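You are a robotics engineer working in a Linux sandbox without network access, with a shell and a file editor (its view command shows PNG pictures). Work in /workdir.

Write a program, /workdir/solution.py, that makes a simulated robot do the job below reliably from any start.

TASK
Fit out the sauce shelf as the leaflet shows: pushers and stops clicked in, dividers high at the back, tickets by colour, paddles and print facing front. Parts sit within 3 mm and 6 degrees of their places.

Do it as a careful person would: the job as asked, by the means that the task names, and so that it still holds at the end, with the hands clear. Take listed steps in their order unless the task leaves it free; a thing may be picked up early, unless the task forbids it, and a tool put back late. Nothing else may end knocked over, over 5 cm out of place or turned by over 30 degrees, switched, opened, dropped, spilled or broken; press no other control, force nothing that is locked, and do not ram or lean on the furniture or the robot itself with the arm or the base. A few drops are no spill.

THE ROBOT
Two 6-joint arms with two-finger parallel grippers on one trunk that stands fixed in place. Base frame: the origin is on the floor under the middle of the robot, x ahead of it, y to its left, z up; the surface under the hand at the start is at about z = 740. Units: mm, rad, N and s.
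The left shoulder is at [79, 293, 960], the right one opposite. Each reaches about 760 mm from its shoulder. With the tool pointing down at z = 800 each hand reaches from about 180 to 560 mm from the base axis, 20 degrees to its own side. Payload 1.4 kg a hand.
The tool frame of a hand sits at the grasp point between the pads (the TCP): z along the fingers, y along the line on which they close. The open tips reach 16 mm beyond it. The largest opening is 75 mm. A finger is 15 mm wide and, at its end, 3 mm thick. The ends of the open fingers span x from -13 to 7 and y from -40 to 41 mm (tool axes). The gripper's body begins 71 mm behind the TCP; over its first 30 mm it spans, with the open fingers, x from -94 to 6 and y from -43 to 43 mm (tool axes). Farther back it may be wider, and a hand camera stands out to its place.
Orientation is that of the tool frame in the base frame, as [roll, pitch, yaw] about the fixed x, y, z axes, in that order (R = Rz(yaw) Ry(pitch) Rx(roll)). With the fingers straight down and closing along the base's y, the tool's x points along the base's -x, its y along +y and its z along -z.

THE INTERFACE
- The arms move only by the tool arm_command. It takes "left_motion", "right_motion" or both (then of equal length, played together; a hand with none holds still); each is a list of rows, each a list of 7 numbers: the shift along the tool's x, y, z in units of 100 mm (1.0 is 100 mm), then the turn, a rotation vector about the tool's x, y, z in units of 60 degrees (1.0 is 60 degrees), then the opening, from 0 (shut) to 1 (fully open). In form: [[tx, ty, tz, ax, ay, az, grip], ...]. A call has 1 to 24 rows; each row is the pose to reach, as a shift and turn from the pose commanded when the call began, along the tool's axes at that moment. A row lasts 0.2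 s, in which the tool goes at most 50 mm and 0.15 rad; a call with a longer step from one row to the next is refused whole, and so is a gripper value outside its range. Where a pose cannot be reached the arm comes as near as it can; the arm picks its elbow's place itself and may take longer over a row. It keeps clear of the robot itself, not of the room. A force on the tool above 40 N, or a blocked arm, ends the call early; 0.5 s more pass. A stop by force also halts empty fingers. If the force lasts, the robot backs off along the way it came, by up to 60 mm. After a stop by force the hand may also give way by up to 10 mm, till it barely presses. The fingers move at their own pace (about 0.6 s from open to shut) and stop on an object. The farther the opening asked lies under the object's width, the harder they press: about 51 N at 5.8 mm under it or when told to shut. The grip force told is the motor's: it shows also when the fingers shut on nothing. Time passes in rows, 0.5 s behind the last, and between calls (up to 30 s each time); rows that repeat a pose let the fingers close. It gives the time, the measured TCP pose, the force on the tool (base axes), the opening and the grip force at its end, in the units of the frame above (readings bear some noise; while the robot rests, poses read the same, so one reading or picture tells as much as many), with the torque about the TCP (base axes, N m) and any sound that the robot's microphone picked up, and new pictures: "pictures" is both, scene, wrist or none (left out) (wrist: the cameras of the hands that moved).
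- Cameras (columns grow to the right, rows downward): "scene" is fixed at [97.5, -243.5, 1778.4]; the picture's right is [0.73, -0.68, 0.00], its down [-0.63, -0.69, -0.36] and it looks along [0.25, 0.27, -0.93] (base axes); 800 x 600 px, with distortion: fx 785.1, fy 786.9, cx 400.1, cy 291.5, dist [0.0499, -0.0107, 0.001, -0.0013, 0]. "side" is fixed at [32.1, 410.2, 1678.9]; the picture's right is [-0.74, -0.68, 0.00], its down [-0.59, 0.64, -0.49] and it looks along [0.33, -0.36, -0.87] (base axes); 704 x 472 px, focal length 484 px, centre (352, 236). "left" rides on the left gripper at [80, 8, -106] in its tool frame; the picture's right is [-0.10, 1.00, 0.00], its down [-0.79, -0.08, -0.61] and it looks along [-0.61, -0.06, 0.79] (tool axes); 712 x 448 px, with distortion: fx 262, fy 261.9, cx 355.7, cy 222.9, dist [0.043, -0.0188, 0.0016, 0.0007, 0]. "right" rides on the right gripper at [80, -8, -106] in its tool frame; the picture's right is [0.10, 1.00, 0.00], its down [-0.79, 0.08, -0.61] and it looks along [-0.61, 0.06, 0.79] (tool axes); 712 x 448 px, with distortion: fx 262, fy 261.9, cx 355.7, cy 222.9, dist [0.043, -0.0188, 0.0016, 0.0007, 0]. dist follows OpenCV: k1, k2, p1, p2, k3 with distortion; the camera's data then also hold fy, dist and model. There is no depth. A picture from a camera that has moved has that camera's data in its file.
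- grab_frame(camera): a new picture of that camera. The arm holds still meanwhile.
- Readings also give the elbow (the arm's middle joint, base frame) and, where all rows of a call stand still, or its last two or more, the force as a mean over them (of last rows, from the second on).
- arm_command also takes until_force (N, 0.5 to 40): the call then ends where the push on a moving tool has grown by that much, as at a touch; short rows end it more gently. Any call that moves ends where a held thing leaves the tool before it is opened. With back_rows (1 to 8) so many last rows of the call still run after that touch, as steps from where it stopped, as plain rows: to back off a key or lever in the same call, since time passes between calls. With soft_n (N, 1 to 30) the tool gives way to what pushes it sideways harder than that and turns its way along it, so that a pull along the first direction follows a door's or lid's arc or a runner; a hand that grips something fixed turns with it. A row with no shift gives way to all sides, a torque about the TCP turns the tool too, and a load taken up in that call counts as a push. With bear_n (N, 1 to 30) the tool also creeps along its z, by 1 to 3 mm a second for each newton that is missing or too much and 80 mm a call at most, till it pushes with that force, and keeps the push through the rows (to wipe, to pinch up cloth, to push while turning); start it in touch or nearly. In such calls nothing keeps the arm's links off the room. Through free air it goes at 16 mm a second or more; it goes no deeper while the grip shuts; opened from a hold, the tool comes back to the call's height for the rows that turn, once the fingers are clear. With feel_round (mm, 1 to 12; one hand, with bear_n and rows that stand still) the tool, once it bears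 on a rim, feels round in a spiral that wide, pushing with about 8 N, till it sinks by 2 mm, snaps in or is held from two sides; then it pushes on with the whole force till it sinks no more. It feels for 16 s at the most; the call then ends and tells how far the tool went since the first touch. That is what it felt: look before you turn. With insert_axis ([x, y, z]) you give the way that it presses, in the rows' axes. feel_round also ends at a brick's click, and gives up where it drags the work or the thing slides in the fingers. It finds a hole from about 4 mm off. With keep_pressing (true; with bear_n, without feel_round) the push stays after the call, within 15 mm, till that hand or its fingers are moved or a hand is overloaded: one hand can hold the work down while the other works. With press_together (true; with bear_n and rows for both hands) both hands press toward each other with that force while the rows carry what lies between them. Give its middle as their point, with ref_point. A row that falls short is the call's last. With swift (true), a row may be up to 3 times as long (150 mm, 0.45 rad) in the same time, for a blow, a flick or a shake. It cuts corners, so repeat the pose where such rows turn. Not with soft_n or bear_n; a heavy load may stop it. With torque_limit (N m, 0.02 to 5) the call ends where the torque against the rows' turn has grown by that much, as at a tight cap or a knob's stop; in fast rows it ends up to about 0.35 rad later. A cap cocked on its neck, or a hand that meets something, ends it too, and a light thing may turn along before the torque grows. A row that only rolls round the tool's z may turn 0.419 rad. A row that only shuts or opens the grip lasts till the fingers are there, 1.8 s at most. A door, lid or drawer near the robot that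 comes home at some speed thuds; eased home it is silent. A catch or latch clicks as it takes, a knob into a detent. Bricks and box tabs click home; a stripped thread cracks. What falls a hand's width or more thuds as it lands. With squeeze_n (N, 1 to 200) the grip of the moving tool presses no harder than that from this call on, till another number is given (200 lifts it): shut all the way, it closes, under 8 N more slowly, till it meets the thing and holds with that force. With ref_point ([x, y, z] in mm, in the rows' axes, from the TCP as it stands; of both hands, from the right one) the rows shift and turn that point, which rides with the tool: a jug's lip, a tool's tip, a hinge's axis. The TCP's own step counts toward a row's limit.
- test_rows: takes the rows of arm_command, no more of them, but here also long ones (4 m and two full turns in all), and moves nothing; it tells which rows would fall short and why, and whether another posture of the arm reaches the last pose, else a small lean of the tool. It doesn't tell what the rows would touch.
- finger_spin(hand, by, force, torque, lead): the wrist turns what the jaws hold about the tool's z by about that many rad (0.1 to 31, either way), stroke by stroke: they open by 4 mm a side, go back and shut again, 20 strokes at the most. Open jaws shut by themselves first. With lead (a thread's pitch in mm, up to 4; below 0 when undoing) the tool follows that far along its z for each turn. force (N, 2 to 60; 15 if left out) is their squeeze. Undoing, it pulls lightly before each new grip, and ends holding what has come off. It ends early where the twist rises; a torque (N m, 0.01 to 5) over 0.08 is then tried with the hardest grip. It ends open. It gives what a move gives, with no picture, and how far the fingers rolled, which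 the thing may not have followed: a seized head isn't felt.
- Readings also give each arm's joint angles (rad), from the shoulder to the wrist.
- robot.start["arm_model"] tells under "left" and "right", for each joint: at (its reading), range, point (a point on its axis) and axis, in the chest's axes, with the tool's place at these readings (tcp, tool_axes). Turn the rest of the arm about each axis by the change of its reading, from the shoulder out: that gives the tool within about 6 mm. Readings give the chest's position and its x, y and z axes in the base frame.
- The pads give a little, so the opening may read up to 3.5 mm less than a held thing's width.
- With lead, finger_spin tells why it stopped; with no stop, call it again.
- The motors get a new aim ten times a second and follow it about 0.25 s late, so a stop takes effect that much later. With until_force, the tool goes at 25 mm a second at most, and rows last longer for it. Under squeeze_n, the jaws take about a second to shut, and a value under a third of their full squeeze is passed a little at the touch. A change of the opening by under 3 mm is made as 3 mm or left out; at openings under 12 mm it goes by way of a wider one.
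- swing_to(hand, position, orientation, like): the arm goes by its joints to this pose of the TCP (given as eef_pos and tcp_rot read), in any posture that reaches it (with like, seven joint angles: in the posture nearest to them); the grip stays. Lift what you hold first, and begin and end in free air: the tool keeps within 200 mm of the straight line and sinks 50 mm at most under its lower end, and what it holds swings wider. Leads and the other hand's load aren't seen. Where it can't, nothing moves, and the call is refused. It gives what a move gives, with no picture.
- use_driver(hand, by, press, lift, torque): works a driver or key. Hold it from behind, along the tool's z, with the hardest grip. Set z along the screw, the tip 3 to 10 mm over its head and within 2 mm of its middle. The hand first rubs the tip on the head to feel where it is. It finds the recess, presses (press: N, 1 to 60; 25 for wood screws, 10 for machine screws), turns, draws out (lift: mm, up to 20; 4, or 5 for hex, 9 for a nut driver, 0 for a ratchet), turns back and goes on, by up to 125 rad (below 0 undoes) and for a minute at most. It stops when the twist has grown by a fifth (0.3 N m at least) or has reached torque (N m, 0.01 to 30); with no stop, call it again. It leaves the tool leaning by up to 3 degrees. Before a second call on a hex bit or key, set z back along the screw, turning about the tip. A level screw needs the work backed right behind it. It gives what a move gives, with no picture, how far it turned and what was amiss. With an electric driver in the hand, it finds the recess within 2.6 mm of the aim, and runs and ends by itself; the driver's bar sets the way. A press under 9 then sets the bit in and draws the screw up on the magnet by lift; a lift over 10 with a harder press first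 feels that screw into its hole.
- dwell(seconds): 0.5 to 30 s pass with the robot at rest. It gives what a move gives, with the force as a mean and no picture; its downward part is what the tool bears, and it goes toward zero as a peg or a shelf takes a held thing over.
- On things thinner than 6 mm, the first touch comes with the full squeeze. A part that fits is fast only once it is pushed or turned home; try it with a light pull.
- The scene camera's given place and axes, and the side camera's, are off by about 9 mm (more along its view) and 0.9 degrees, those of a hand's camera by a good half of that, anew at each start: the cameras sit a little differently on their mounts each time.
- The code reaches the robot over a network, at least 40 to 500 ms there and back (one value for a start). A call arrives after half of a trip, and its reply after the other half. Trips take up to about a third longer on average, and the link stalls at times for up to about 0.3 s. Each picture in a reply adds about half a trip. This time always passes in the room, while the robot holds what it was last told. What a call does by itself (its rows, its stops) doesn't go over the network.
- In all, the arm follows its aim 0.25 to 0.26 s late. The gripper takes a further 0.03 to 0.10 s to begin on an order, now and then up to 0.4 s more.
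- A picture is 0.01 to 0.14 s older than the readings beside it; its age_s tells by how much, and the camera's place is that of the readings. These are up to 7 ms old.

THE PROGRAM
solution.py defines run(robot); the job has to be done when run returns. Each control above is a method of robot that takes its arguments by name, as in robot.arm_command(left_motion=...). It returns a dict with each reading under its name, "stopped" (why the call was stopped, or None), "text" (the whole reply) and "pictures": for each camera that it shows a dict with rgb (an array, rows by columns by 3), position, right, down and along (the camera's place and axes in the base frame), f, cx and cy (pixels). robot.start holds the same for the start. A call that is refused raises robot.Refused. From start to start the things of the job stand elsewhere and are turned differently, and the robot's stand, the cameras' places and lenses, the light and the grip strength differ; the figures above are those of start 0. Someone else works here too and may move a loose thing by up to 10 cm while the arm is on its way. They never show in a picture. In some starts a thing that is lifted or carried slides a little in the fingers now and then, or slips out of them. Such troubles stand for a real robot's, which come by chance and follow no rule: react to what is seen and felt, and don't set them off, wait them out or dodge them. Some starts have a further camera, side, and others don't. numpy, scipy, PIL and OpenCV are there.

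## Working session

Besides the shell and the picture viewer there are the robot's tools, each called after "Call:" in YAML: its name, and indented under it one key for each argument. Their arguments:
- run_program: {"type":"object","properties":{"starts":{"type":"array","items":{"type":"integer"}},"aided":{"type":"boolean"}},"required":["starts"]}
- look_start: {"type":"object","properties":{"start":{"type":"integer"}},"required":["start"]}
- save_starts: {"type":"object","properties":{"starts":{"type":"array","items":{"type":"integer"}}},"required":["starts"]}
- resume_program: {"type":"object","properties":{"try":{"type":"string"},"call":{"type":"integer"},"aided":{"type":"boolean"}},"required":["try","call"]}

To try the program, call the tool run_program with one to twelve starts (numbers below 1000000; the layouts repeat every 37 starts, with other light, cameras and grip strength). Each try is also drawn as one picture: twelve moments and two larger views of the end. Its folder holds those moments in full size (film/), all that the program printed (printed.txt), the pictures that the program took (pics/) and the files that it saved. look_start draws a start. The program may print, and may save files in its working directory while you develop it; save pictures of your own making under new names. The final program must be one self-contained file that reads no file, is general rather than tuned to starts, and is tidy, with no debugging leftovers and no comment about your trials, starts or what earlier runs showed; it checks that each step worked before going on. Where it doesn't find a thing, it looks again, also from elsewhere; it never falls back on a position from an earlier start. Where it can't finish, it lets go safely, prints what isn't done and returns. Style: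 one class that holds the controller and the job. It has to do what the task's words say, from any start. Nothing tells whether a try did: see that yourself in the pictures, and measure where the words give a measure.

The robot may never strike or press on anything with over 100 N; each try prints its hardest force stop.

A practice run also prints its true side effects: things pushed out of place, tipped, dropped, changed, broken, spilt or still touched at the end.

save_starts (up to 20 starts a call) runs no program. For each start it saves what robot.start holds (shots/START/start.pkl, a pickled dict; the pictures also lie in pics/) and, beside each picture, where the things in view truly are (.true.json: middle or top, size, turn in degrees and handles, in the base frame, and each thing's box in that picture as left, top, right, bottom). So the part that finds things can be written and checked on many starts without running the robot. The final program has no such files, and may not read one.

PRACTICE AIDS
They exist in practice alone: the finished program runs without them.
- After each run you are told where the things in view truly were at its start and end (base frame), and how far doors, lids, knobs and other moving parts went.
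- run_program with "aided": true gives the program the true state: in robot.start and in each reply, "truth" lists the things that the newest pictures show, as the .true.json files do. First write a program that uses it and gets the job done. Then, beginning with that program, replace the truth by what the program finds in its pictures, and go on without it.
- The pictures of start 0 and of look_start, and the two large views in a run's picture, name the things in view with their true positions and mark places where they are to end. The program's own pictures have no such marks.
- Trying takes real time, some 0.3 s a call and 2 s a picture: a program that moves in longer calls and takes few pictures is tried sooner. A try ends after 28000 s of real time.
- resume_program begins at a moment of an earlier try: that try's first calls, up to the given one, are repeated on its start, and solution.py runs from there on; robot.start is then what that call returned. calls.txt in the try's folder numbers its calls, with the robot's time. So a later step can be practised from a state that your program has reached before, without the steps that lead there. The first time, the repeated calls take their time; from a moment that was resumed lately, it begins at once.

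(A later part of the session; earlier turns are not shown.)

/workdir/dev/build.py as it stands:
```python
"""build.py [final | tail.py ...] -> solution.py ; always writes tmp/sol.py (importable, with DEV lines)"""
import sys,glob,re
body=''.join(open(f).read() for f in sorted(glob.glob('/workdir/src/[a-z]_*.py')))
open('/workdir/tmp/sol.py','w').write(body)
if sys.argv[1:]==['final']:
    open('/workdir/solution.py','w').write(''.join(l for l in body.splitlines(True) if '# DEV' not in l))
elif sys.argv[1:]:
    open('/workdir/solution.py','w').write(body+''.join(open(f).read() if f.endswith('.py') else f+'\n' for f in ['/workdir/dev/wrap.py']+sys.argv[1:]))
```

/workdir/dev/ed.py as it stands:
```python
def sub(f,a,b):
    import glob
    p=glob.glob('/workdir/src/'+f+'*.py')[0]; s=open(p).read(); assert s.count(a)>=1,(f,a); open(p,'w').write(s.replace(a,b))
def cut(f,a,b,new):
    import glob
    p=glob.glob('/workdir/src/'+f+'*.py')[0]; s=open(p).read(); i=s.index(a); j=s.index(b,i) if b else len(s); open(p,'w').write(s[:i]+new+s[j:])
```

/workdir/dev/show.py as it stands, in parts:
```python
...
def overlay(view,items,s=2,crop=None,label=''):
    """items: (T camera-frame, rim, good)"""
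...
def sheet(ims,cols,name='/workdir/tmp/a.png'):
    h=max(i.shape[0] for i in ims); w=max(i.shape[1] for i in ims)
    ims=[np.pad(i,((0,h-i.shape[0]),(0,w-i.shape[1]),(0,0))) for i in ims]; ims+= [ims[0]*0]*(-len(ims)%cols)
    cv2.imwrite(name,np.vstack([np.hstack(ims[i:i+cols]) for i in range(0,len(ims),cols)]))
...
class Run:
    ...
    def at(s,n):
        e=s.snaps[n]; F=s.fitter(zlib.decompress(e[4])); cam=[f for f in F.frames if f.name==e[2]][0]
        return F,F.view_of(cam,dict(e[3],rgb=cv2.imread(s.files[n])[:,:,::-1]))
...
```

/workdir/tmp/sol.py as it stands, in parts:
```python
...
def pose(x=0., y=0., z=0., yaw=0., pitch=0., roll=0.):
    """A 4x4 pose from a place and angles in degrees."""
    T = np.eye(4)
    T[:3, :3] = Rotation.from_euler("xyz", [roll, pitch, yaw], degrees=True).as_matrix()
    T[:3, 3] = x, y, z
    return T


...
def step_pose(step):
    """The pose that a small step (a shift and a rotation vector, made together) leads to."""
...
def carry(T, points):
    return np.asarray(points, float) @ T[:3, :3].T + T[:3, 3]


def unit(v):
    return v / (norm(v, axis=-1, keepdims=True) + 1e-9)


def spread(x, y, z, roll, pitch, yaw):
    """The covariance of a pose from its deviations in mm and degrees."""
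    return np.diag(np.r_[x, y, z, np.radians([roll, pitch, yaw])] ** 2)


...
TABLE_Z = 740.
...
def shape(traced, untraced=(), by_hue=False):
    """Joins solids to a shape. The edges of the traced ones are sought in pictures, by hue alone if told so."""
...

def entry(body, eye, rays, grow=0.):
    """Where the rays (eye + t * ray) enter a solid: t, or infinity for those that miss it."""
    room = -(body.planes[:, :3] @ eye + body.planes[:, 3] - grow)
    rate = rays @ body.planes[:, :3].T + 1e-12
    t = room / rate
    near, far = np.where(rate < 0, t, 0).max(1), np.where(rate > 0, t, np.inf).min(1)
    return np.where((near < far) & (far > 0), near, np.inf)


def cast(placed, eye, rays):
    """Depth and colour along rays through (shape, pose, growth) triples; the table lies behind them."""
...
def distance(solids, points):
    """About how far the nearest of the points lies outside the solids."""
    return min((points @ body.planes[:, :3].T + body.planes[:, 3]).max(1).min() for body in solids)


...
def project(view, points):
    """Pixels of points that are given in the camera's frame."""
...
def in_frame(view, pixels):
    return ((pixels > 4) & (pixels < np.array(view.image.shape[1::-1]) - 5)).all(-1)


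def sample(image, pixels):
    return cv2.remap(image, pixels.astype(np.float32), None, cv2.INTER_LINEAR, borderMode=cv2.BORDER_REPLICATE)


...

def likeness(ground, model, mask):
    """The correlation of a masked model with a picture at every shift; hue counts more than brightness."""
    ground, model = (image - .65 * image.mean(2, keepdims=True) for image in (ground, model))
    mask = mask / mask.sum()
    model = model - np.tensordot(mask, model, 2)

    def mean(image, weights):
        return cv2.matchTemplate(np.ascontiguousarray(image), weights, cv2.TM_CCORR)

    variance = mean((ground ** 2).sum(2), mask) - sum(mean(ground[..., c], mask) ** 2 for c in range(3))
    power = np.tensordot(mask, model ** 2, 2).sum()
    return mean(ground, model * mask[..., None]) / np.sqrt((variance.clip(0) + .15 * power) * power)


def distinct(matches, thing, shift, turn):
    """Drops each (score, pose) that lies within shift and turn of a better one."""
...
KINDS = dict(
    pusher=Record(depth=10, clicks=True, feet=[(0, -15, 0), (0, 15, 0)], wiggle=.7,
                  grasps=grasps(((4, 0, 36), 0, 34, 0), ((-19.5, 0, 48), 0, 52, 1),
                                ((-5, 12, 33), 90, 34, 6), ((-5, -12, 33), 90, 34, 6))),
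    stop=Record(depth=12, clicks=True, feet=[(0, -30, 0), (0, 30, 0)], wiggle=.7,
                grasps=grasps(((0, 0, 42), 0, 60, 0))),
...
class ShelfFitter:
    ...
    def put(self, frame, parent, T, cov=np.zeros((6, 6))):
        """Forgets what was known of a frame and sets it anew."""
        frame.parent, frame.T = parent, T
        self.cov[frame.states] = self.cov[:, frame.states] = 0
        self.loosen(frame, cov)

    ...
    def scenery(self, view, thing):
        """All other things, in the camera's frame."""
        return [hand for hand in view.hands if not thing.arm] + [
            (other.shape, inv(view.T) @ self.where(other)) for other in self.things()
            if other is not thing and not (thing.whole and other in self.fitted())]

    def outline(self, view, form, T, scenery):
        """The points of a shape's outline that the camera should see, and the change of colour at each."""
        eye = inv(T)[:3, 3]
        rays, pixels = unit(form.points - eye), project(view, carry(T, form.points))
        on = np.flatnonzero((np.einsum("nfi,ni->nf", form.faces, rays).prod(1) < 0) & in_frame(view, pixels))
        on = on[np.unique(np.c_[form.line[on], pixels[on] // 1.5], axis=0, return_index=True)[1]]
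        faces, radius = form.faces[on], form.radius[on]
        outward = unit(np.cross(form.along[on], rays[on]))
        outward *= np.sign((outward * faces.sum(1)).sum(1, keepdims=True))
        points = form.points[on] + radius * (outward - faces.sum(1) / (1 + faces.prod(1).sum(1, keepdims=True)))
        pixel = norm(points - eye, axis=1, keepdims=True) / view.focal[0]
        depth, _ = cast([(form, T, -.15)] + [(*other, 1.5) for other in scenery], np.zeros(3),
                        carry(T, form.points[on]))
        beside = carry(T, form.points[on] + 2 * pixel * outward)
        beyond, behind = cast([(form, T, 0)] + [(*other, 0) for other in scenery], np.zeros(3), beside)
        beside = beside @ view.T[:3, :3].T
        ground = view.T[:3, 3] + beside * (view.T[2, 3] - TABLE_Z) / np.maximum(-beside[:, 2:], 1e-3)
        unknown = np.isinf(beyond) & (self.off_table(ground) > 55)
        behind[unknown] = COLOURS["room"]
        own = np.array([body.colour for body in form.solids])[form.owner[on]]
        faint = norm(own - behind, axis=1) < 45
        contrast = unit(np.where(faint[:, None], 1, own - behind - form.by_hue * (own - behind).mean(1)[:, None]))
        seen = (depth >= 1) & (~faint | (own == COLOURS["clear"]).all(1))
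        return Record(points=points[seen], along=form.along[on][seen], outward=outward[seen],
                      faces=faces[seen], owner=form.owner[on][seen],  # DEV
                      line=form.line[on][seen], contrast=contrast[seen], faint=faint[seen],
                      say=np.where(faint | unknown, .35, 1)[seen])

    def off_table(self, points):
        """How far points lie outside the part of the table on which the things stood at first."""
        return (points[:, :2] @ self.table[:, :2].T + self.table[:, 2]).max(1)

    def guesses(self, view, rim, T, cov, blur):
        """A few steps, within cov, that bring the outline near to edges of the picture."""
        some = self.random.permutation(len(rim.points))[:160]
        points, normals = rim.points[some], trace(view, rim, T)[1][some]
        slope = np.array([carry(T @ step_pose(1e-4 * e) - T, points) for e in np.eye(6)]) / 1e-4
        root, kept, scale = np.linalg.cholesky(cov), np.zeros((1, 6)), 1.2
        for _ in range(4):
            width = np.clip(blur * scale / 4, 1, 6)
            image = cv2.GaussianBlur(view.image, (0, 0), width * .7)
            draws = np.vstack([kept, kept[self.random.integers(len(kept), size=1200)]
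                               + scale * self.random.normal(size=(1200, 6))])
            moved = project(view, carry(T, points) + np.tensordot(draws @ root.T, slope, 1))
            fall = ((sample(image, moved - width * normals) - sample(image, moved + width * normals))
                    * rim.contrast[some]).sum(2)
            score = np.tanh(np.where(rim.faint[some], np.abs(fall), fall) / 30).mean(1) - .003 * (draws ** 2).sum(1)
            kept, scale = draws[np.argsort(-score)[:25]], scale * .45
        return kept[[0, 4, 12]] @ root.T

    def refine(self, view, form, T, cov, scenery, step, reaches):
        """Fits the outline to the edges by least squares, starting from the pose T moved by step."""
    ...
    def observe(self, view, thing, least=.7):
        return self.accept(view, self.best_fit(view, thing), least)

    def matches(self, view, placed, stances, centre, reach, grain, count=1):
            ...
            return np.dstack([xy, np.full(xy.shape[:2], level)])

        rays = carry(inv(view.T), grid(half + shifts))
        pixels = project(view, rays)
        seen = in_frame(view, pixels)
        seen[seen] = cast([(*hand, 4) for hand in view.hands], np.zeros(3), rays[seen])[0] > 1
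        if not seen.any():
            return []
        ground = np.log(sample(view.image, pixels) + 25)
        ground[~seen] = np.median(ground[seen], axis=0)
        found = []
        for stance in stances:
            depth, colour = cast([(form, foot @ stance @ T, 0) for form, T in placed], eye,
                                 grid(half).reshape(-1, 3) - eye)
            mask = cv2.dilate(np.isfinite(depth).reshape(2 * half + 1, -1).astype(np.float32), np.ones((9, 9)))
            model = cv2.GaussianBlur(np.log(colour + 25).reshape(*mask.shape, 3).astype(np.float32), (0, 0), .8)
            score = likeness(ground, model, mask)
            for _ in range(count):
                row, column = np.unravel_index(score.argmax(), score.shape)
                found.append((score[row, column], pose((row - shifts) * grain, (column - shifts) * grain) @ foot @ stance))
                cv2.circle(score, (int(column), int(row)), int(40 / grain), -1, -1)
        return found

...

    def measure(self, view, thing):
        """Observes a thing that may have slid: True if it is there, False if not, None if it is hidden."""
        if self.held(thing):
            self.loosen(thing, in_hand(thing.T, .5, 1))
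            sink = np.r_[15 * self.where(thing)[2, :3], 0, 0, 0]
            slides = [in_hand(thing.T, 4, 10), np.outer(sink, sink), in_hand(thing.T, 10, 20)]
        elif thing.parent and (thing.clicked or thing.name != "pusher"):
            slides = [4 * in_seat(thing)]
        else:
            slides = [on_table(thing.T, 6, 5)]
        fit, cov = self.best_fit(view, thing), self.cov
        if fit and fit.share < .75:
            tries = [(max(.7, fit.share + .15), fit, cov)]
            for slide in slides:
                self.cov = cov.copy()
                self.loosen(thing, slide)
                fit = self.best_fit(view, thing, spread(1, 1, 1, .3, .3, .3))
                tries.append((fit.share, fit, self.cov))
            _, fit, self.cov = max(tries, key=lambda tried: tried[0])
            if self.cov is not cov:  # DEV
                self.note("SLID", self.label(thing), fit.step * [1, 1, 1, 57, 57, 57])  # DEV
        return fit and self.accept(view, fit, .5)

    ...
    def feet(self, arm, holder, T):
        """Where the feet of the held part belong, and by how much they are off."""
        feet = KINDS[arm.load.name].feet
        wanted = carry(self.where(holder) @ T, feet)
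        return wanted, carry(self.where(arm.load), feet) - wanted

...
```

Call:
run_program:
  starts: [200,202,203,204,205,209]
  aided: true

```text
start 200: the program ran to its end; ended at 311 s after 211 calls; force stops 0; side effects: none; picture: runs/039_start200/film.png
truly, at the start (base frame, mm): lane divider middle [450.0, 181.0, 775.0], turned -90.0 degrees; lane divider middle [450.0, 223.0, 775.0], turned -90.0 degrees; lane divider middle [450.0, 265.0, 775.0], turned -90.0 degrees; lane divider middle [450.0, 307.0, 775.0], turned -90.0 degrees; marinara ticket middle [515.0, -383.0, 758.0], turned -90.0 degrees; pesto ticket middle [575.0, -383.0, 758.0], turned -90.0 degrees; alfredo ticket middle [455.0, -383.0, 758.0], turned -90.0 degrees; header sign middle [450.0, 353.0, 800.0], turned 0.0 degrees; pusher middle [388.0, -265.0, 769.0], turned -78.0 degrees; front stop middle [455.0, -287.0, 766.0], turned -90.0 degrees; pusher middle [303.0, -348.0, 769.0], turned -75.0 degrees; front stop middle [515.0, -287.0, 766.0], turned -90.0 degrees; pusher middle [347.0, -436.0, 759.0], turned -137.0 degrees; front stop middle [575.0, -287.0, 766.0], turned -90.0 degrees; sealed dip cup middle [335.0, 498.0, 760.0], turned -90.0 degrees; frozen spinach stromboli middle [475.0, 498.0, 756.0], turned -93.0 degrees
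truly, at the end (base frame, mm): lane divider middle [454.0, 105.0, 796.0], turned -90.0 degrees; lane divider middle [450.0, 217.0, 775.0], turned -90.0 degrees; lane divider middle [449.0, 271.0, 775.0], turned -90.0 degrees; lane divider middle [450.0, 307.0, 775.0], turned -90.0 degrees; marinara ticket middle [490.0, -259.0, 770.0], turned -91.0 degrees; pesto ticket middle [575.0, -383.0, 758.0], turned -90.0 degrees; alfredo ticket middle [462.0, -361.0, 768.0], turned -95.0 degrees; header sign middle [440.0, 216.0, 802.0], turned 5.0 degrees; pusher middle [388.0, -265.0, 769.0], turned -78.0 degrees; front stop middle [455.0, -287.0, 766.0], turned -90.0 degrees; pusher middle [303.0, -348.0, 769.0], turned -75.0 degrees; front stop middle [484.0, -206.0, 773.0], turned -92.0 degrees; pusher middle [347.0, -436.0, 759.0], turned -137.0 degrees; front stop middle [579.0, -285.0, 772.0], turned -92.0 degrees; sauce shelf middle [460.0, -40.0, 752.0], turned -90.0 degrees; frozen spinach stromboli middle [475.0, 498.0, 756.0], turned -93.0 degrees
truly, parts that move: brown pizza box left front ear turns from 90 (shut) to 0 (open) degrees: 0 at the start, 0 to 0 on the way, 0 at the end
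calls 211 robot t 311.1 real 196 in calls 154

start 202: the program ran to its end; ended at 328 s after 226 calls; force stops 0; side effects: none; picture: runs/039_start202/film.png
truly, at the start (base frame, mm): lane divider middle [450.0, 131.0, 775.0], turned -90.0 degrees; lane divider middle [450.0, 173.0, 775.0], turned -90.0 degrees; lane divider middle [450.0, 215.0, 775.0], turned -90.0 degrees; lane divider middle [450.0, 257.0, 775.0], turned -90.0 degrees; marinara ticket middle [515.0, -433.0, 758.0], turned -90.0 degrees; pesto ticket middle [575.0, -433.0, 758.0], turned -90.0 degrees; alfredo ticket middle [455.0, -433.0, 758.0], turned -90.0 degrees; header sign middle [450.0, 303.0, 800.0], turned 0.0 degrees; pusher middle [295.0, -256.0, 769.0], turned -86.0 degrees; front stop middle [455.0, -337.0, 766.0], turned -90.0 degrees; pusher middle [311.0, -347.0, 769.0], turned -67.0 degrees; front stop middle [515.0, -337.0, 766.0], turned -90.0 degrees; pusher middle [347.0, -471.0, 769.0], turned -110.0 degrees; front stop middle [575.0, -337.0, 766.0], turned -90.0 degrees; sealed dip cup middle [335.0, 448.0, 760.0], turned -90.0 degrees; frozen spinach stromboli middle [475.0, 448.0, 756.0], turned -93.0 degrees
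truly, at the end (base frame, mm): lane divider middle [449.0, 131.0, 775.0], turned -90.0 degrees; lane divider middle [452.0, 178.0, 754.0], turned 94.0 degrees; lane divider middle [449.0, 221.0, 775.0], turned -90.0 degrees; lane divider middle [450.0, 257.0, 775.0], turned -90.0 degrees; marinara ticket middle [501.0, -363.0, 770.0], turned -90.0 degrees; pesto ticket middle [570.0, -433.0, 770.0], turned -91.0 degrees; alfredo ticket middle [455.0, -433.0, 758.0], turned -90.0 degrees; header sign middle [422.0, 334.0, 755.0], turned 3.0 degrees; pusher middle [295.0, -256.0, 769.0], turned -86.0 degrees; front stop middle [455.0, -337.0, 766.0], turned -90.0 degrees; pusher middle [311.0, -347.0, 769.0], turned -67.0 degrees; front stop middle [515.0, -337.0, 766.0], turned -90.0 degrees; pusher middle [347.0, -471.0, 769.0], turned -110.0 degrees; front stop middle [476.0, -244.0, 752.0], turned -47.0 degrees; sauce shelf middle [460.0, -90.0, 752.0], turned -90.0 degrees; frozen spinach stromboli middle [475.0, 448.0, 756.0], turned -93.0 degrees
truly, parts that move: brown pizza box left front ear turns from 90 (shut) to 0 (open) degrees: 0 at the start, 0 to 0 on the way, 0 at the end; brown pizza box inner wall turns from 90 (shut) to 0 (open) degrees: 0 at the start, 0 to 0 on the way, 0 at the end
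calls 226 robot t 328.2 real 213 in calls 170

start 203: the program ran to its end; ended at 407 s after 224 calls; force stops 0; side effects: lanes sign on the floor; picture: runs/039_start203/film.png
truly, at the start (base frame, mm): lane divider middle [400.0, 281.0, 775.0], turned -90.0 degrees; lane divider middle [400.0, 323.0, 775.0], turned -90.0 degrees; lane divider middle [400.0, 365.0, 775.0], turned -90.0 degrees; lane divider middle [400.0, 407.0, 775.0], turned -90.0 degrees; marinara ticket middle [465.0, -283.0, 758.0], turned -90.0 degrees; pesto ticket middle [525.0, -283.0, 758.0], turned -90.0 degrees; alfredo ticket middle [405.0, -283.0, 758.0], turned -90.0 degrees; header sign middle [400.0, 453.0, 800.0], turned 0.0 degrees; pusher middle [326.0, -165.0, 759.0], turned -51.0 degrees; front stop middle [405.0, -187.0, 766.0], turned -90.0 degrees; pusher middle [251.0, -257.0, 759.0], turned 84.0 degrees; front stop middle [465.0, -187.0, 766.0], turned -90.0 degrees; pusher middle [337.0, -335.0, 769.0], turned -59.0 degrees; front stop middle [525.0, -187.0, 766.0], turned -90.0 degrees; sauce shelf middle [410.0, 60.0, 752.0], turned -90.0 degrees; sauce shelf leaflet middle [750.0, -5.0, 873.0], turned -88.0 degrees
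truly, at the end (base frame, mm): lane divider middle [401.0, 275.0, 775.0], turned -90.0 degrees; lane divider middle [386.0, 309.0, 754.0], turned -73.0 degrees; lane divider middle [400.0, 359.0, 775.0], turned -90.0 degrees; lane divider middle [400.0, 413.0, 775.0], turned -90.0 degrees; marinara ticket middle [465.0, -283.0, 758.0], turned -90.0 degrees; pesto ticket middle [524.0, -282.0, 764.0], turned -90.0 degrees; alfredo ticket middle [435.0, -189.0, 754.0], turned -91.0 degrees; header sign middle [-160.0, 379.0, 5.0], turned -124.0 degrees; pusher middle [326.0, -165.0, 759.0], turned -51.0 degrees; front stop middle [405.0, -187.0, 766.0], turned -90.0 degrees; pusher middle [251.0, -257.0, 759.0], turned 84.0 degrees; front stop middle [434.0, -18.0, 780.0], turned 94.0 degrees; pusher middle [337.0, -335.0, 769.0], turned -59.0 degrees; front stop middle [537.0, -168.0, 754.0], turned -92.0 degrees; sauce shelf middle [410.0, 60.0, 752.0], turned -90.0 degrees; punch carrier middle [445.0, -685.0, 751.0], turned -90.0 degrees
calls 224 robot t 406.5 real 247 in calls 200

start 204: the program ran to its end; ended at 401 s after 223 calls; force stops 0; side effects: none; picture: runs/039_start204/film.png
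truly, at the start (base frame, mm): lane divider middle [500.0, 281.0, 775.0], turned -90.0 degrees; lane divider middle [500.0, 323.0, 775.0], turned -90.0 degrees; lane divider middle [500.0, 365.0, 775.0], turned -90.0 degrees; lane divider middle [500.0, 407.0, 775.0], turned -90.0 degrees; marinara ticket middle [565.0, -283.0, 758.0], turned -90.0 degrees; pesto ticket middle [625.0, -283.0, 758.0], turned -90.0 degrees; alfredo ticket middle [505.0, -283.0, 758.0], turned -90.0 degrees; header sign middle [500.0, 453.0, 800.0], turned 0.0 degrees; pusher middle [372.0, -153.0, 769.0], turned -93.0 degrees; front stop middle [505.0, -187.0, 766.0], turned -90.0 degrees; pusher middle [405.0, -225.0, 769.0], turned -82.0 degrees; front stop middle [565.0, -187.0, 766.0], turned -90.0 degrees; pusher middle [362.0, -301.0, 759.0], turned 176.0 degrees; front stop middle [625.0, -187.0, 766.0], turned -90.0 degrees; sauce shelf middle [510.0, 60.0, 752.0], turned -90.0 degrees; punch carrier middle [545.0, -685.0, 751.0], turned -90.0 degrees
truly, at the end (base frame, mm): lane divider middle [502.0, 257.0, 774.0], turned -90.0 degrees; lane divider middle [486.0, 248.0, 774.0], turned -91.0 degrees; lane divider middle [500.0, 365.0, 775.0], turned -90.0 degrees; lane divider middle [500.0, 407.0, 775.0], turned -90.0 degrees; marinara ticket middle [550.0, -280.0, 754.0], turned -86.0 degrees; pesto ticket middle [595.0, -255.0, 754.0], turned -100.0 degrees; alfredo ticket middle [505.0, -283.0, 758.0], turned -90.0 degrees; header sign middle [463.0, 422.0, 806.0], turned 0.0 degrees; pusher middle [372.0, -153.0, 769.0], turned -93.0 degrees; front stop middle [505.0, -183.0, 772.0], turned -92.0 degrees; pusher middle [405.0, -225.0, 769.0], turned -82.0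 degrees; front stop middle [565.0, -187.0, 766.0], turned -90.0 degrees; pusher middle [362.0, -301.0, 759.0], turned 176.0 degrees; front stop middle [658.0, -169.0, 750.0], turned -83.0 degrees; sauce shelf middle [510.0, 60.0, 752.0], turned -90.0 degrees; frozen spinach stromboli middle [525.0, 598.0, 756.0], turned -93.0 degrees
truly, parts that move: brown pizza box left front ear turns from 90 (shut) to 0 (open) degrees: 0 at the start, 0 to 0 on the way, 0 at the end
calls 223 robot t 400.3 real 241 in calls 193

start 205: the program ran to its end; ended at 352 s after 222 calls; force stops 0; side effects: none; picture: runs/039_start205/film.png
truly, at the start (base frame, mm): lane divider middle [450.0, 281.0, 775.0], turned -90.0 degrees; lane divider middle [450.0, 323.0, 775.0], turned -90.0 degrees; lane divider middle [450.0, 365.0, 775.0], turned -90.0 degrees; lane divider middle [450.0, 407.0, 775.0], turned -90.0 degrees; marinara ticket middle [515.0, -283.0, 758.0], turned -90.0 degrees; pesto ticket middle [575.0, -283.0, 758.0], turned -90.0 degrees; alfredo ticket middle [455.0, -283.0, 758.0], turned -90.0 degrees; header sign middle [450.0, 453.0, 800.0], turned 0.0 degrees; pusher middle [302.0, -104.0, 769.0], turned -74.0 degrees; front stop middle [455.0, -187.0, 766.0], turned -90.0 degrees; pusher middle [384.0, -169.0, 769.0], turned -74.0 degrees; front stop middle [515.0, -187.0, 766.0], turned -90.0 degrees; pusher middle [349.0, -301.0, 759.0], turned 128.0 degrees; front stop middle [575.0, -187.0, 766.0], turned -90.0 degrees; sauce shelf middle [460.0, 60.0, 752.0], turned -90.0 degrees; punch carrier middle [495.0, -685.0, 751.0], turned -90.0 degrees
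truly, at the end (base frame, mm): lane divider middle [455.0, 173.0, 766.0], turned -90.0 degrees; lane divider middle [451.0, 236.0, 753.0], turned 91.0 degrees; lane divider middle [450.0, 365.0, 775.0], turned -90.0 degrees; lane divider middle [450.0, 407.0, 775.0], turned -90.0 degrees; marinara ticket middle [517.0, -283.0, 758.0], turned -90.0 degrees; pesto ticket middle [549.0, -215.0, 770.0], turned -89.0 degrees; alfredo ticket middle [455.0, -283.0, 758.0], turned -90.0 degrees; header sign middle [397.0, 427.0, 806.0], turned 1.0 degrees; pusher middle [302.0, -104.0, 769.0], turned -74.0 degrees; front stop middle [452.0, -187.0, 766.0], turned -90.0 degrees; pusher middle [384.0, -169.0, 769.0], turned -74.0 degrees; front stop middle [486.0, -135.0, 752.0], turned -77.0 degrees; pusher middle [349.0, -301.0, 759.0], turned 128.0 degrees; front stop middle [577.0, -135.0, 752.0], turned -87.0 degrees; sauce shelf middle [460.0, 60.0, 752.0], turned -90.0 degrees; sauce shelf leaflet middle [798.0, 33.0, 873.0], turned -91.0 degrees
calls 222 robot t 351.3 real 219 in calls 178

start 209: the program ran to its end; ended at 412 s after 222 calls; force stops 0; side effects: none; picture: runs/039_start209/film.png
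truly, at the start (base frame, mm): lane divider middle [450.0, 281.0, 775.0], turned -90.0 degrees; lane divider middle [450.0, 323.0, 775.0], turned -90.0 degrees; lane divider middle [450.0, 365.0, 775.0], turned -90.0 degrees; lane divider middle [450.0, 407.0, 775.0], turned -90.0 degrees; marinara ticket middle [515.0, -283.0, 758.0], turned -90.0 degrees; pesto ticket middle [575.0, -283.0, 758.0], turned -90.0 degrees; alfredo ticket middle [455.0, -283.0, 758.0], turned -90.0 degrees; header sign middle [450.0, 453.0, 800.0], turned 0.0 degrees; pusher middle [376.0, -150.0, 769.0], turned -116.0 degrees; front stop middle [455.0, -187.0, 766.0], turned -90.0 degrees; pusher middle [306.0, -149.0, 769.0], turned -81.0 degrees; front stop middle [515.0, -187.0, 766.0], turned -90.0 degrees; pusher middle [365.0, -306.0, 759.0], turned -103.0 degrees; front stop middle [575.0, -187.0, 766.0], turned -90.0 degrees; sauce shelf middle [460.0, 60.0, 752.0], turned -90.0 degrees; punch carrier middle [495.0, -685.0, 751.0], turned -90.0 degrees
truly, at the end (base frame, mm): lane divider middle [458.0, 237.0, 760.0], turned 90.0 degrees; lane divider middle [441.0, 310.0, 786.0], turned -89.0 degrees; lane divider middle [450.0, 365.0, 775.0], turned -90.0 degrees; lane divider middle [450.0, 407.0, 775.0], turned -90.0 degrees; marinara ticket middle [515.0, -283.0, 758.0], turned -90.0 degrees; pesto ticket middle [529.0, -153.0, 770.0], turned -90.0 degrees; alfredo ticket middle [396.0, -193.0, 742.0], turned 17.0 degrees; header sign middle [449.0, 444.0, 800.0], turned 0.0 degrees; pusher middle [376.0, -150.0, 769.0], turned -116.0 degrees; front stop middle [486.0, -175.0, 754.0], turned -92.0 degrees; pusher middle [306.0, -149.0, 769.0], turned -81.0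 degrees; front stop middle [518.0, -187.0, 766.0], turned -90.0 degrees; pusher middle [365.0, -306.0, 759.0], turned -103.0 degrees; front stop middle [478.0, -103.0, 749.0], turned 180.0 degrees; sauce shelf middle [460.0, 60.0, 752.0], turned -90.0 degrees; frozen spinach stromboli middle [475.0, 598.0, 756.0], turned -93.0 degrees
calls 222 robot t 410.8 real 244 in calls 201
```

```bash
cd /workdir && export OMP_NUM_THREADS=1 && cat > dev/drops.py <<'E'
from show import *
def cases():
    for d in sorted(glob.glob('/workdir/runs/039*')):
        R=Run(d.split('/')[-1])
        for label,last,ns,truth in pickle.load(open(d+'/cases.pkl','rb')): yield R,label,last,ns,truth
def load(R,label,last,ns):
    views=[]
    for n in ns:
        F,v=R.at(n)
        for h in sorted(F.holders,key=lambda h:norm((h.T-v.T)[:3,3])): F.observe(v,h)
        views.append(v)
    part=[f for f in F.frames if f.name==label[:-1]][int(label[-1])]
    return F,views,part
E
python - <<'E'
import sys; sys.path.insert(0,'dev')
from drops import *
ims=[]
for k,(R,label,last,ns,truth) in enumerate(cases()):
    F,v=R.at(ns[1]); p=last[:3,3].copy(); p[2]=760
    ims.append(overlay(v,[(inv(v.T),Record(points=p[None]),None)],1.2 if label[0] in 'st' else .8,(250,210),'%d %s'%(k,label)))
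sheet(ims,7); print(truth[0])
E
```

```text
{'name': 'lane divider', 'centre': [458.0, 237.0, 760.0], 'size': [5.0, 208.0, 68.0], 'yaw': 90.0, 'tilt': 99, 'foot_top_z': [752.0, 768.0]}
```

View /workdir/tmp/a.png

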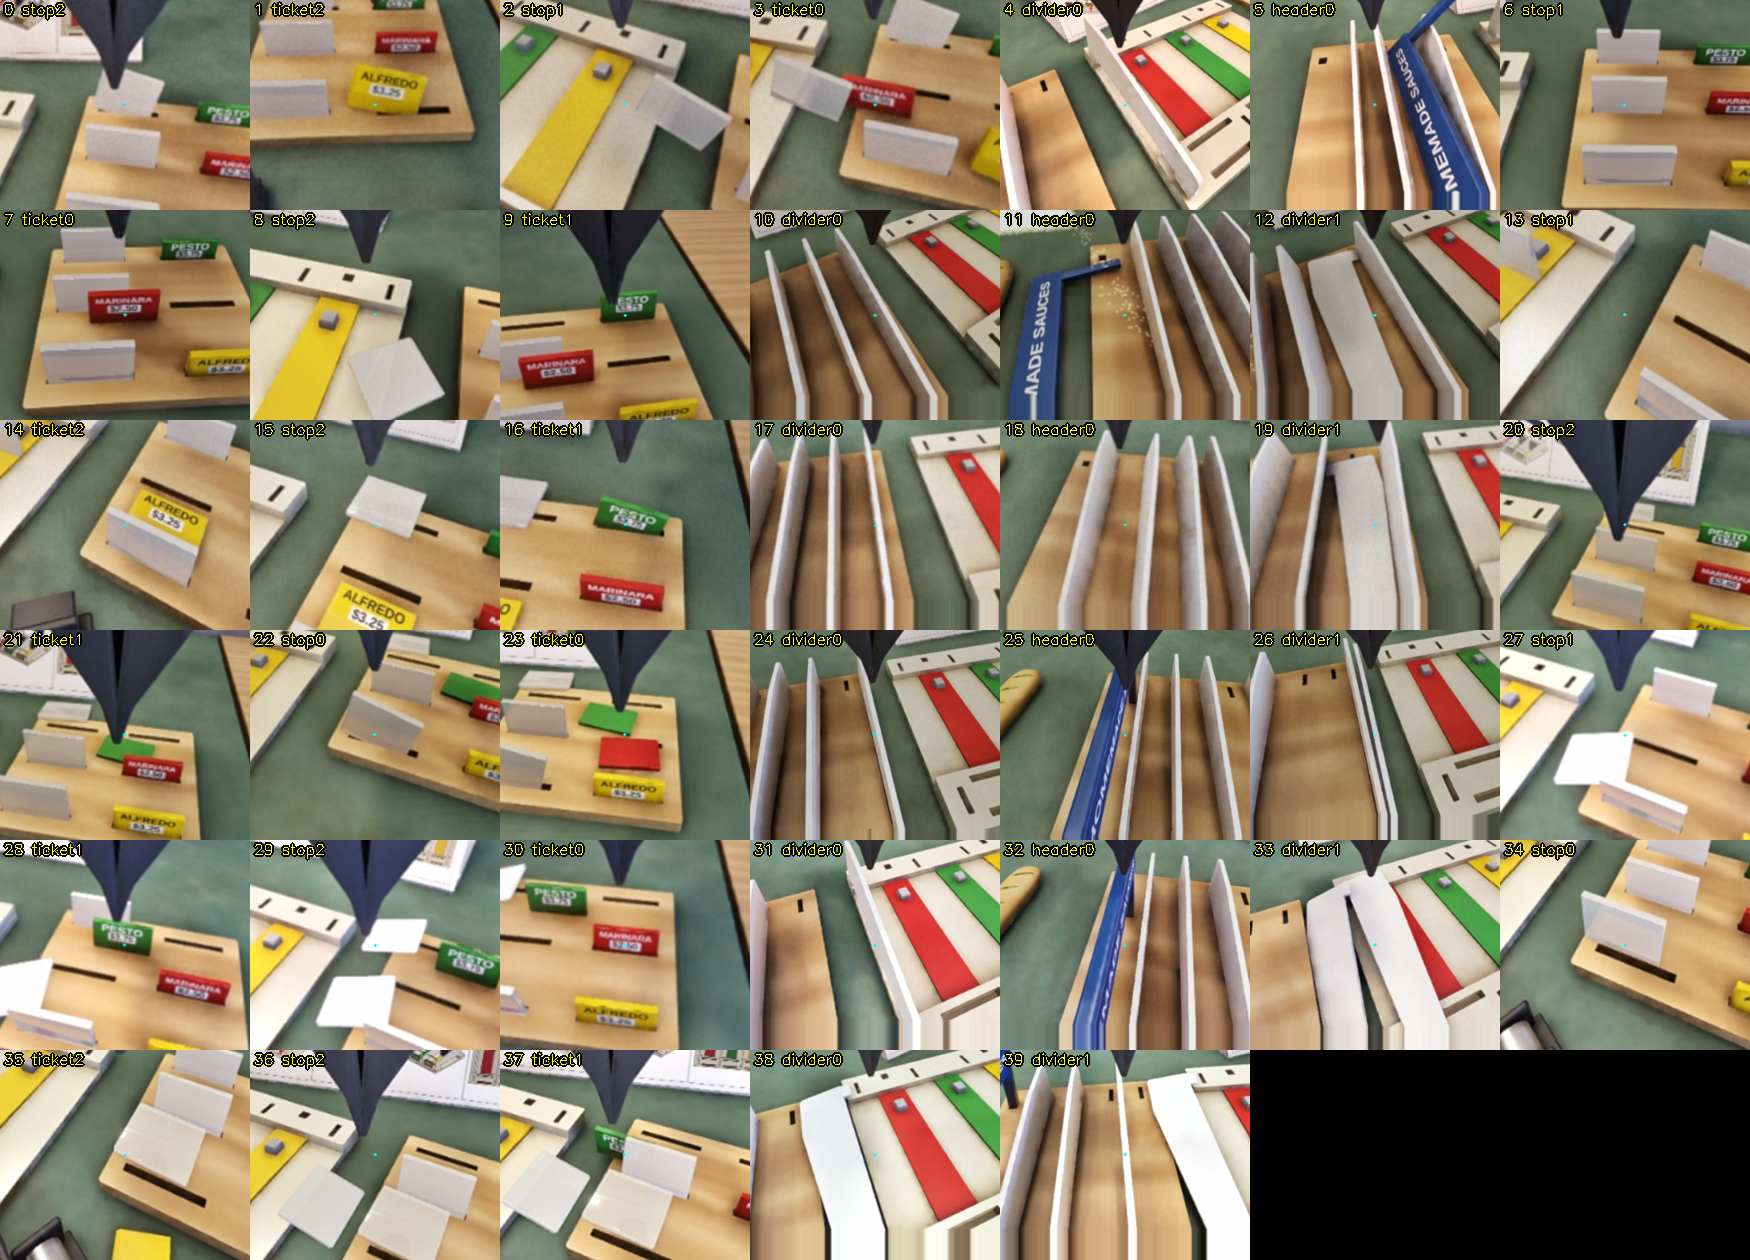

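```bash
cd /workdir && export OMP_NUM_THREADS=1 && python - <<'E'
import sys; sys.path.insert(0,'dev')
from ed import *
sub('b','''def entry(body''','''def filling(form, count, random):
    """Random points inside a shape."""
    points = random.uniform(form.corners.min(0), form.corners.max(0), (6 * count, 3))
    return np.array([point for point in points if distance(form.solids, point[None]) < 0][:count])


def entry(body''')
sub('b','''def likeness(ground, model, mask):
    """The correlation of a masked model with a picture at every shift; hue counts more than brightness."""
    ground, model = (image - .65 * image.mean(2, keepdims=True) for image in (ground, model))
''','''def tone(colour):
    """Colours on a scale on which hue counts more than brightness."""
    colour = np.log(colour + 25, dtype=np.float32)
    return colour - .65 * colour.mean(-1, keepdims=True)


def likeness(ground, model, mask):
    """The correlation of a masked model with a picture at every shift."""
''')
sub('d',"ground = np.log(sample(view.image, pixels) + 25)","ground = tone(sample(view.image, pixels))")
sub('d',"np.log(colour + 25).reshape(*mask.shape, 3).astype(np.float32)","tone(colour).reshape(*mask.shape, 3)")
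sub('d','''    def measure(self''','''    def evidence(self, view, part):
        """A grid of rays, each with how much more it shows the part than the scenery, and the scenery's depth."""
        rays = np.dstack([*np.mgrid[-170:171, -110:111] / 130, np.ones((341, 221))])
        pixels = project(view, rays)
        seen, rays = tone(sample(view.image, pixels)).reshape(-1, 3), rays.reshape(-1, 3)
        depth, colour = cast([(*other, 1) for other in self.scenery(view, part)], np.zeros(3), rays)
        sure = in_frame(view, pixels).ravel() & (np.isfinite(depth) | self.hits_table(view, rays, 110))
        expected = tone(colour)
        for shade in np.unique(colour[sure], axis=0):
            same = sure & (colour == shade).all(1)
            expected[same] = np.median(seen[same], axis=0)
        own = tone(part.shape.solids[0].colour) + np.median((expected - tone(colour))[sure], axis=0)
        odds = np.tanh((norm(seen - expected, axis=1) - norm(seen - own, axis=1)) / .15) * sure
        return np.c_[odds, np.minimum(depth, 9999)].reshape(341, 221, 2).astype(np.float32)

    def cover(self, view, evidence, part, points, turns, middles):
        """How much evidence a part covers in each of many poses."""
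        middles, turns = carry(inv(view.T), middles), view.T[:3, :3].T @ turns.as_matrix()
        area = np.abs(np.einsum("ni,nij->nj", unit(middles), turns)) @ unit(1 / np.ptp(part.shape.corners, axis=0))
        points = points @ turns.transpose(0, 2, 1) + middles[:, None]
        found = sample(evidence, 130 * points[..., 1::-1] / np.maximum(points[..., 2:], 1) + (110, 170))
        return area * (found[..., 0] * (points[..., 2] < found[..., 1] + 4)).mean(1)

    def search_fallen(self, views, part, last):
        """Seeks a part that has fallen from the pose last and may lie or lean on anything."""
        form, hinge, count = part.shape, unit(np.array(KINDS[part.name].feet[1])), 20000
        maps, points = [self.evidence(view, part) for view in views], filling(form, 90, self.random) - form.middle
        wild = self.random.uniform(0, 1, (count, 1)) ** 2
        turns = (Rotation.from_rotvec(self.random.normal(0, (.3, .3, 2), (count, 3)) * wild)
                 * Rotation.from_matrix(last[:3, :3]) * Rotation.from_rotvec(self.random.uniform(-2, 2, (count, 1)) * hinge))
        middles = carry(last, form.middle) + self.random.normal(size=(count, 3)) * (30 + 70 * wild)
        middles[:, 2] = TABLE_Z + self.random.uniform(0, 25, count) - (turns.as_matrix()[:, 2] @ points.T).min(1)

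        def rate(*poses):
            return np.mean([self.cover(view, found, part, points, *poses) for view, found in zip(views, maps)], 0)

        kept = np.argsort(-rate(turns, middles))[:150]
        for scale in np.geomspace(1, .15, 12):
            turns, middles = turns[kept.repeat(20)], middles[kept.repeat(20)]
            steps = self.random.normal(0, 6 * scale, (3000, 6)) * (np.arange(3000) % 20 > 0)[:, None]
            turns, middles = turns * Rotation.from_rotvec(steps[:, 3:] / (1.7 * np.sqrt(points.var(0).sum() - points.var(0)))), middles + steps[:, :3]
            scores = rate(turns, middles)
            kept = scores.reshape(150, 20).argmax(1) + 20 * np.arange(150)
        found = [(scores[k], pose(*middles[k]) @ step_pose(np.r_[0, 0, 0, turns[k].as_rotvec()]) @ pose(*-form.middle))
                 for k in kept[np.argsort(-scores[kept])]]
        self.maps = maps  # DEV
        return [(score, *self.triangulate(views, part, T, spread(4, 4, 4, 6, 6, 6))) for score, T in distinct(found, part, 12, .5)]

    def triangulate(self, views, thing, T, cov):
        """Fits a thing near T to all the views at once: the share of its outline that they show, and its pose."""
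        step = np.zeros(6)
        for reach in (8, 5, 3, 2.5):
            fits = [self.refine(view, thing.shape, inv(view.T) @ T @ step_pose(step), cov * (reach / 8) ** 4,
                                self.scenery(view, thing), np.zeros(6), [reach]) for view in views]
            fits = [fit for fit in fits if fit.count > 30]
            if len(fits) < 2:
                return 0., T
            weight = sum(fit.weight for fit in fits)
            step = np.linalg.solve(inv(cov) + weight, sum(fit.pull for fit in fits) + weight @ step)
        return np.mean([fit.share for fit in fits]), T @ step_pose(step)

    def measure(self''')
sub('d','''        beside = beside @ view.T[:3, :3].T
        ground = view.T[:3, 3] + beside * (view.T[2, 3] - TABLE_Z) / np.maximum(-beside[:, 2:], 1e-3)
        unknown = np.isinf(beyond) & (self.off_table(ground) > 55)
''','''        unknown = np.isinf(beyond) & ~self.hits_table(view, beside, 55)
''')
sub('d','''    def guesses(self''','''    def hits_table(self, view, rays, margin):
        rays = rays @ view.T[:3, :3].T
        return self.off_table(view.T[:3, 3] + rays * (view.T[2, 3] - TABLE_Z) / np.maximum(-rays[:, 2:], 1e-3)) < margin

    def guesses(self''')
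E
python dev/build.py; cat > dev/fallen.py <<'E'
from drops import *
import time
NAME=dict(stop='front stop',divider='lane divider',header='header sign',ticket0='marinara',ticket1='pesto',ticket2='alfredo')
want=[int(a) for a in sys.argv[2:]]; ims=[]; done={}
for k,(R,label,last,ns,truth) in enumerate(cases()):
    if sys.argv[1] not in R.dir+'all' and sys.argv[1] not in 'ab' or sys.argv[1]=='a' and k>=20 or sys.argv[1]=='b' and k<20: continue
    f='/workdir/tmp/fallen_%d.pkl'%k
    if want and k not in want:
        if os.path.exists(f): done[R.dir,label]=pickle.load(open(f,'rb'))
        continue
    F,views,part=load(R,label,last,ns)
    for (d,l),T in done.items():
        if d==R.dir: F.put([f for f in F.frames if f.name==l[:-1]][int(l[-1])],None,T)
    t=time.time(); L=F.search_fallen(views,part,last); t=time.time()-t
    L.sort(key=lambda x:-(x[1]+x[0]/2)); mid=(part.shape.corners.min(0)+part.shape.corners.max(0))/2
    def err(T):
        c=[(norm(carry(T,mid)-x['centre']),x['tilt'],np.degrees(np.arccos(T[2,2]))) for x in truth if NAME.get(label,NAME.get(label[:-1])) in x['name']]
        return '%.0f/%.0f:%.0f'%min(c) if c else 'none'
    print(k,label,'%.0fs'%t,' | '.join('%.2f %.2f %s f%.0f'%(s,sh,err(T),norm((T-last)[:2,3])) for s,sh,T in L[:3]))
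    done[R.dir,label]=L[0][2] if L[0][1]>.65 else None; pickle.dump(done[R.dir,label],open(f,'wb'))
    if want:
        for v,m in zip(views,F.maps):
            T=inv(v.T)@L[0][2]; ims.append(overlay(v,[(T,F.outline(v,part.shape,T,[]),None)],.7,None,str(k))); ims.append(cv2.cvtColor((m[...,0].T[::-1,::-1]*120+128).astype(np.uint8),cv2.COLOR_GRAY2BGR))
if want: sheet([np.hstack([a[:313],np.pad(b,((0,92),(0,0),(0,0)))]) for a,b in zip(ims[::2],ims[1::2])],3)
E
cd dev; python fallen.py a > ../tmp/o1 2>&1 & python fallen.py b > ../tmp/o2 2>&1; wait; cat ../tmp/o1 ../tmp/o2
```

```text
0 stop2 3s 0.59 0.95 3/16:16 f5 | 0.58 0.95 3/16:164 f9 | 0.51 0.57 7/16:32 f17
1 ticket2 3s 0.46 0.99 3/25:156 f17 | 0.40 0.99 3/25:24 f4 | 0.31 0.61 4/25:28 f5
2 stop1 3s 0.60 0.73 318/15:26 f274 | 0.61 0.70 312/15:168 f269 | 0.58 0.66 277/15:14 f248
3 ticket0 2s 0.06 0.66 8/0:25 f13 | 0.02 0.00 45/0:126 f35 | 0.01 0.00 41/0:73 f40
4 divider0 3s 0.37 0.41 271/0:164 f276 | 0.31 0.43 278/0:94 f252 | 0.32 0.41 199/0:8 f202
5 header0 3s 0.28 0.92 3/142:143 f110 | 0.23 0.70 81/142:52 f33 | 0.27 0.64 81/142:46 f37
6 stop1 2s 0.44 0.91 11/0:0 f3 | 0.41 0.93 11/0:179 f3 | 0.45 0.90 11/0:0 f3
7 ticket0 2s 0.19 0.89 11/0:2 f2 | 0.12 0.79 16/0:26 f15 | 0.13 0.77 17/0:26 f15
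8 stop2 2s 0.60 0.95 9/99:98 f31 | 0.56 0.94 9/99:81 f81 | 0.53 0.94 9/99:81 f81
9 ticket1 2s 0.17 0.55 31/0:80 f34 | 0.17 0.41 14/0:10 f4 | 0.19 0.36 27/0:23 f12
10 divider0 3s 0.12 0.74 9/0:4 f5 | 0.10 0.65 19/0:17 f23 | 0.11 0.63 7/0:3 f2
11 header0 3s 0.22 0.74 8/100:100 f23 | 0.19 0.35 83/100:81 f186 | 0.13 0.33 11/100:74 f23
12 divider1 2s 0.43 0.98 8/90:89 f9 | 0.36 0.83 15/90:79 f15 | 0.39 0.72 13/90:82 f14
13 stop1 2s 0.18 0.90 5/180:1 f108 | 0.20 0.71 19/180:151 f109 | 0.17 0.69 8/180:6 f108
14 ticket2 2s 0.37 1.00 6/90:87 f24 | 0.36 1.00 5/90:93 f45 | 0.35 1.00 6/90:93 f24
15 stop2 3s 0.75 1.00 6/90:90 f5 | 0.72 1.00 5/90:91 f57 | 0.71 1.00 5/90:91 f57
16 ticket1 2s 0.17 0.97 6/14:12 f2 | 0.12 0.89 5/14:15 f5 | 0.12 0.80 6/14:26 f15
17 divider0 2s 0.18 0.93 3/0:1 f6 | 0.16 0.81 8/0:1 f13 | 0.17 0.79 12/0:1 f5
18 header0 2s 0.00 0.19 999/90:99 f217 | 0.00 0.18 1040/90:67 f280 | 0.00 0.17 1123/90:69 f266
19 divider1 2s 0.24 0.63 6/90:88 f24 | 0.22 0.61 15/90:92 f25 | 0.26 0.49 6/90:88 f44
20 stop2 3s 0.53 0.64 94/106:89 f101 | 0.55 0.45 137/106:73 f151 | 0.53 0.45 146/106:75 f158
21 ticket1 3s 0.58 1.00 6/90:91 f8 | 0.56 1.00 6/90:92 f38 | 0.50 1.00 7/90:87 f8
22 stop0 3s 0.55 0.71 39/106:63 f168 | 0.57 0.31 32/106:52 f164 | 0.54 0.30 20/106:44 f145
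23 ticket0 2s 0.82 1.00 7/90:95 f36 | 0.82 0.99 7/90:91 f4 | 0.80 1.00 7/90:95 f36
24 divider0 3s 0.35 0.43 271/0:127 f298 | 0.27 0.46 262/0:62 f240 | 0.33 0.42 288/0:83 f259
25 header0 3s 0.31 0.91 8/4:4 f30 | 0.27 0.90 8/4:4 f30 | 0.25 0.48 9/4:3 f35
26 divider1 2s 0.29 0.52 245/0:107 f286 | 0.19 0.48 15/0:6 f24 | 0.23 0.39 247/0:4 f250
27 stop1 2s 0.77 1.00 6/87:92 f53 | 0.74 1.00 6/87:88 f23 | 0.73 1.00 6/87:88 f23
28 ticket1 2s 0.05 0.56 16/0:37 f22 | 0.03 0.00 29/0:115 f13 | 0.02 0.00 42/0:94 f41
29 stop2 3s 0.68 1.00 7/91:90 f13 | 0.65 1.00 7/91:90 f58 | 0.58 1.00 7/91:90 f13
30 ticket0 2s 0.11 0.99 7/10:9 f1 | 0.11 0.98 7/10:169 f5 | 0.11 0.90 6/10:160 f7
31 divider0 2s 0.13 0.71 10/0:13 f14 | 0.12 0.64 20/0:13 f25 | 0.14 0.56 13/0:14 f15
32 header0 2s 0.33 0.94 7/4:4 f44 | 0.26 0.60 10/4:2 f43 | 0.23 0.31 35/4:5 f91
33 divider1 3s 0.42 0.78 8/116:114 f19 | 0.42 0.74 7/116:78 f82 | 0.41 0.73 6/116:71 f80
34 stop0 3s 0.34 0.94 2/0:0 f3 | 0.57 0.77 229/0:9 f266 | 0.49 0.69 205/0:107 f268
35 ticket2 2s 0.73 1.00 2/90:92 f80 | 0.73 1.00 2/90:89 f71 | 0.73 1.00 2/90:92 f80
36 stop2 2s 0.69 0.76 240/74:40 f211 | 0.68 0.73 232/74:121 f235 | 0.65 0.73 229/74:50 f188
37 ticket1 2s 0.02 0.32 12/8:24 f5 | 0.01 0.11 247/8:18 f241 | 0.05 0.00 64/8:119 f60
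38 divider0 2s 0.68 0.92 2/99:99 f4 | 0.68 0.92 2/99:99 f4 | 0.66 0.59 10/99:98 f1
39 divider1 2s 0.22 0.91 2/0:0 f13 | 0.18 0.86 2/0:0 f11 | 0.21 0.81 13/0:1 f25
```

```bash
cd /workdir/dev && export OMP_NUM_THREADS=1 && sed -i 's/^if want: sheet.*/if want: sheet([cv2.resize(np.hstack([a[:313],cv2.resize(b,(483,313))]),None,fx=.6,fy=.6,interpolation=cv2.INTER_AREA) for a,b in zip(ims[::2],ims[1::2])],3)/' fallen.py && python fallen.py all 2 4 9 11 19 36
```

```text
2 stop1 2s 0.60 0.73 318/15:26 f274 | 0.61 0.70 312/15:168 f269 | 0.58 0.66 277/15:14 f248
4 divider0 2s 0.37 0.41 271/0:164 f276 | 0.31 0.43 278/0:94 f252 | 0.32 0.41 199/0:8 f202
9 ticket1 3s 0.17 0.55 31/0:80 f34 | 0.17 0.41 14/0:10 f4 | 0.19 0.36 27/0:23 f12
11 header0 2s 0.22 0.74 8/100:100 f23 | 0.19 0.35 83/100:81 f186 | 0.13 0.33 11/100:74 f23
19 divider1 2s 0.24 0.63 6/90:88 f24 | 0.22 0.61 15/90:92 f25 | 0.26 0.49 6/90:88 f44
36 stop2 2s 0.69 0.76 240/74:40 f211 | 0.68 0.73 232/74:121 f235 | 0.65 0.73 229/74:50 f188
```

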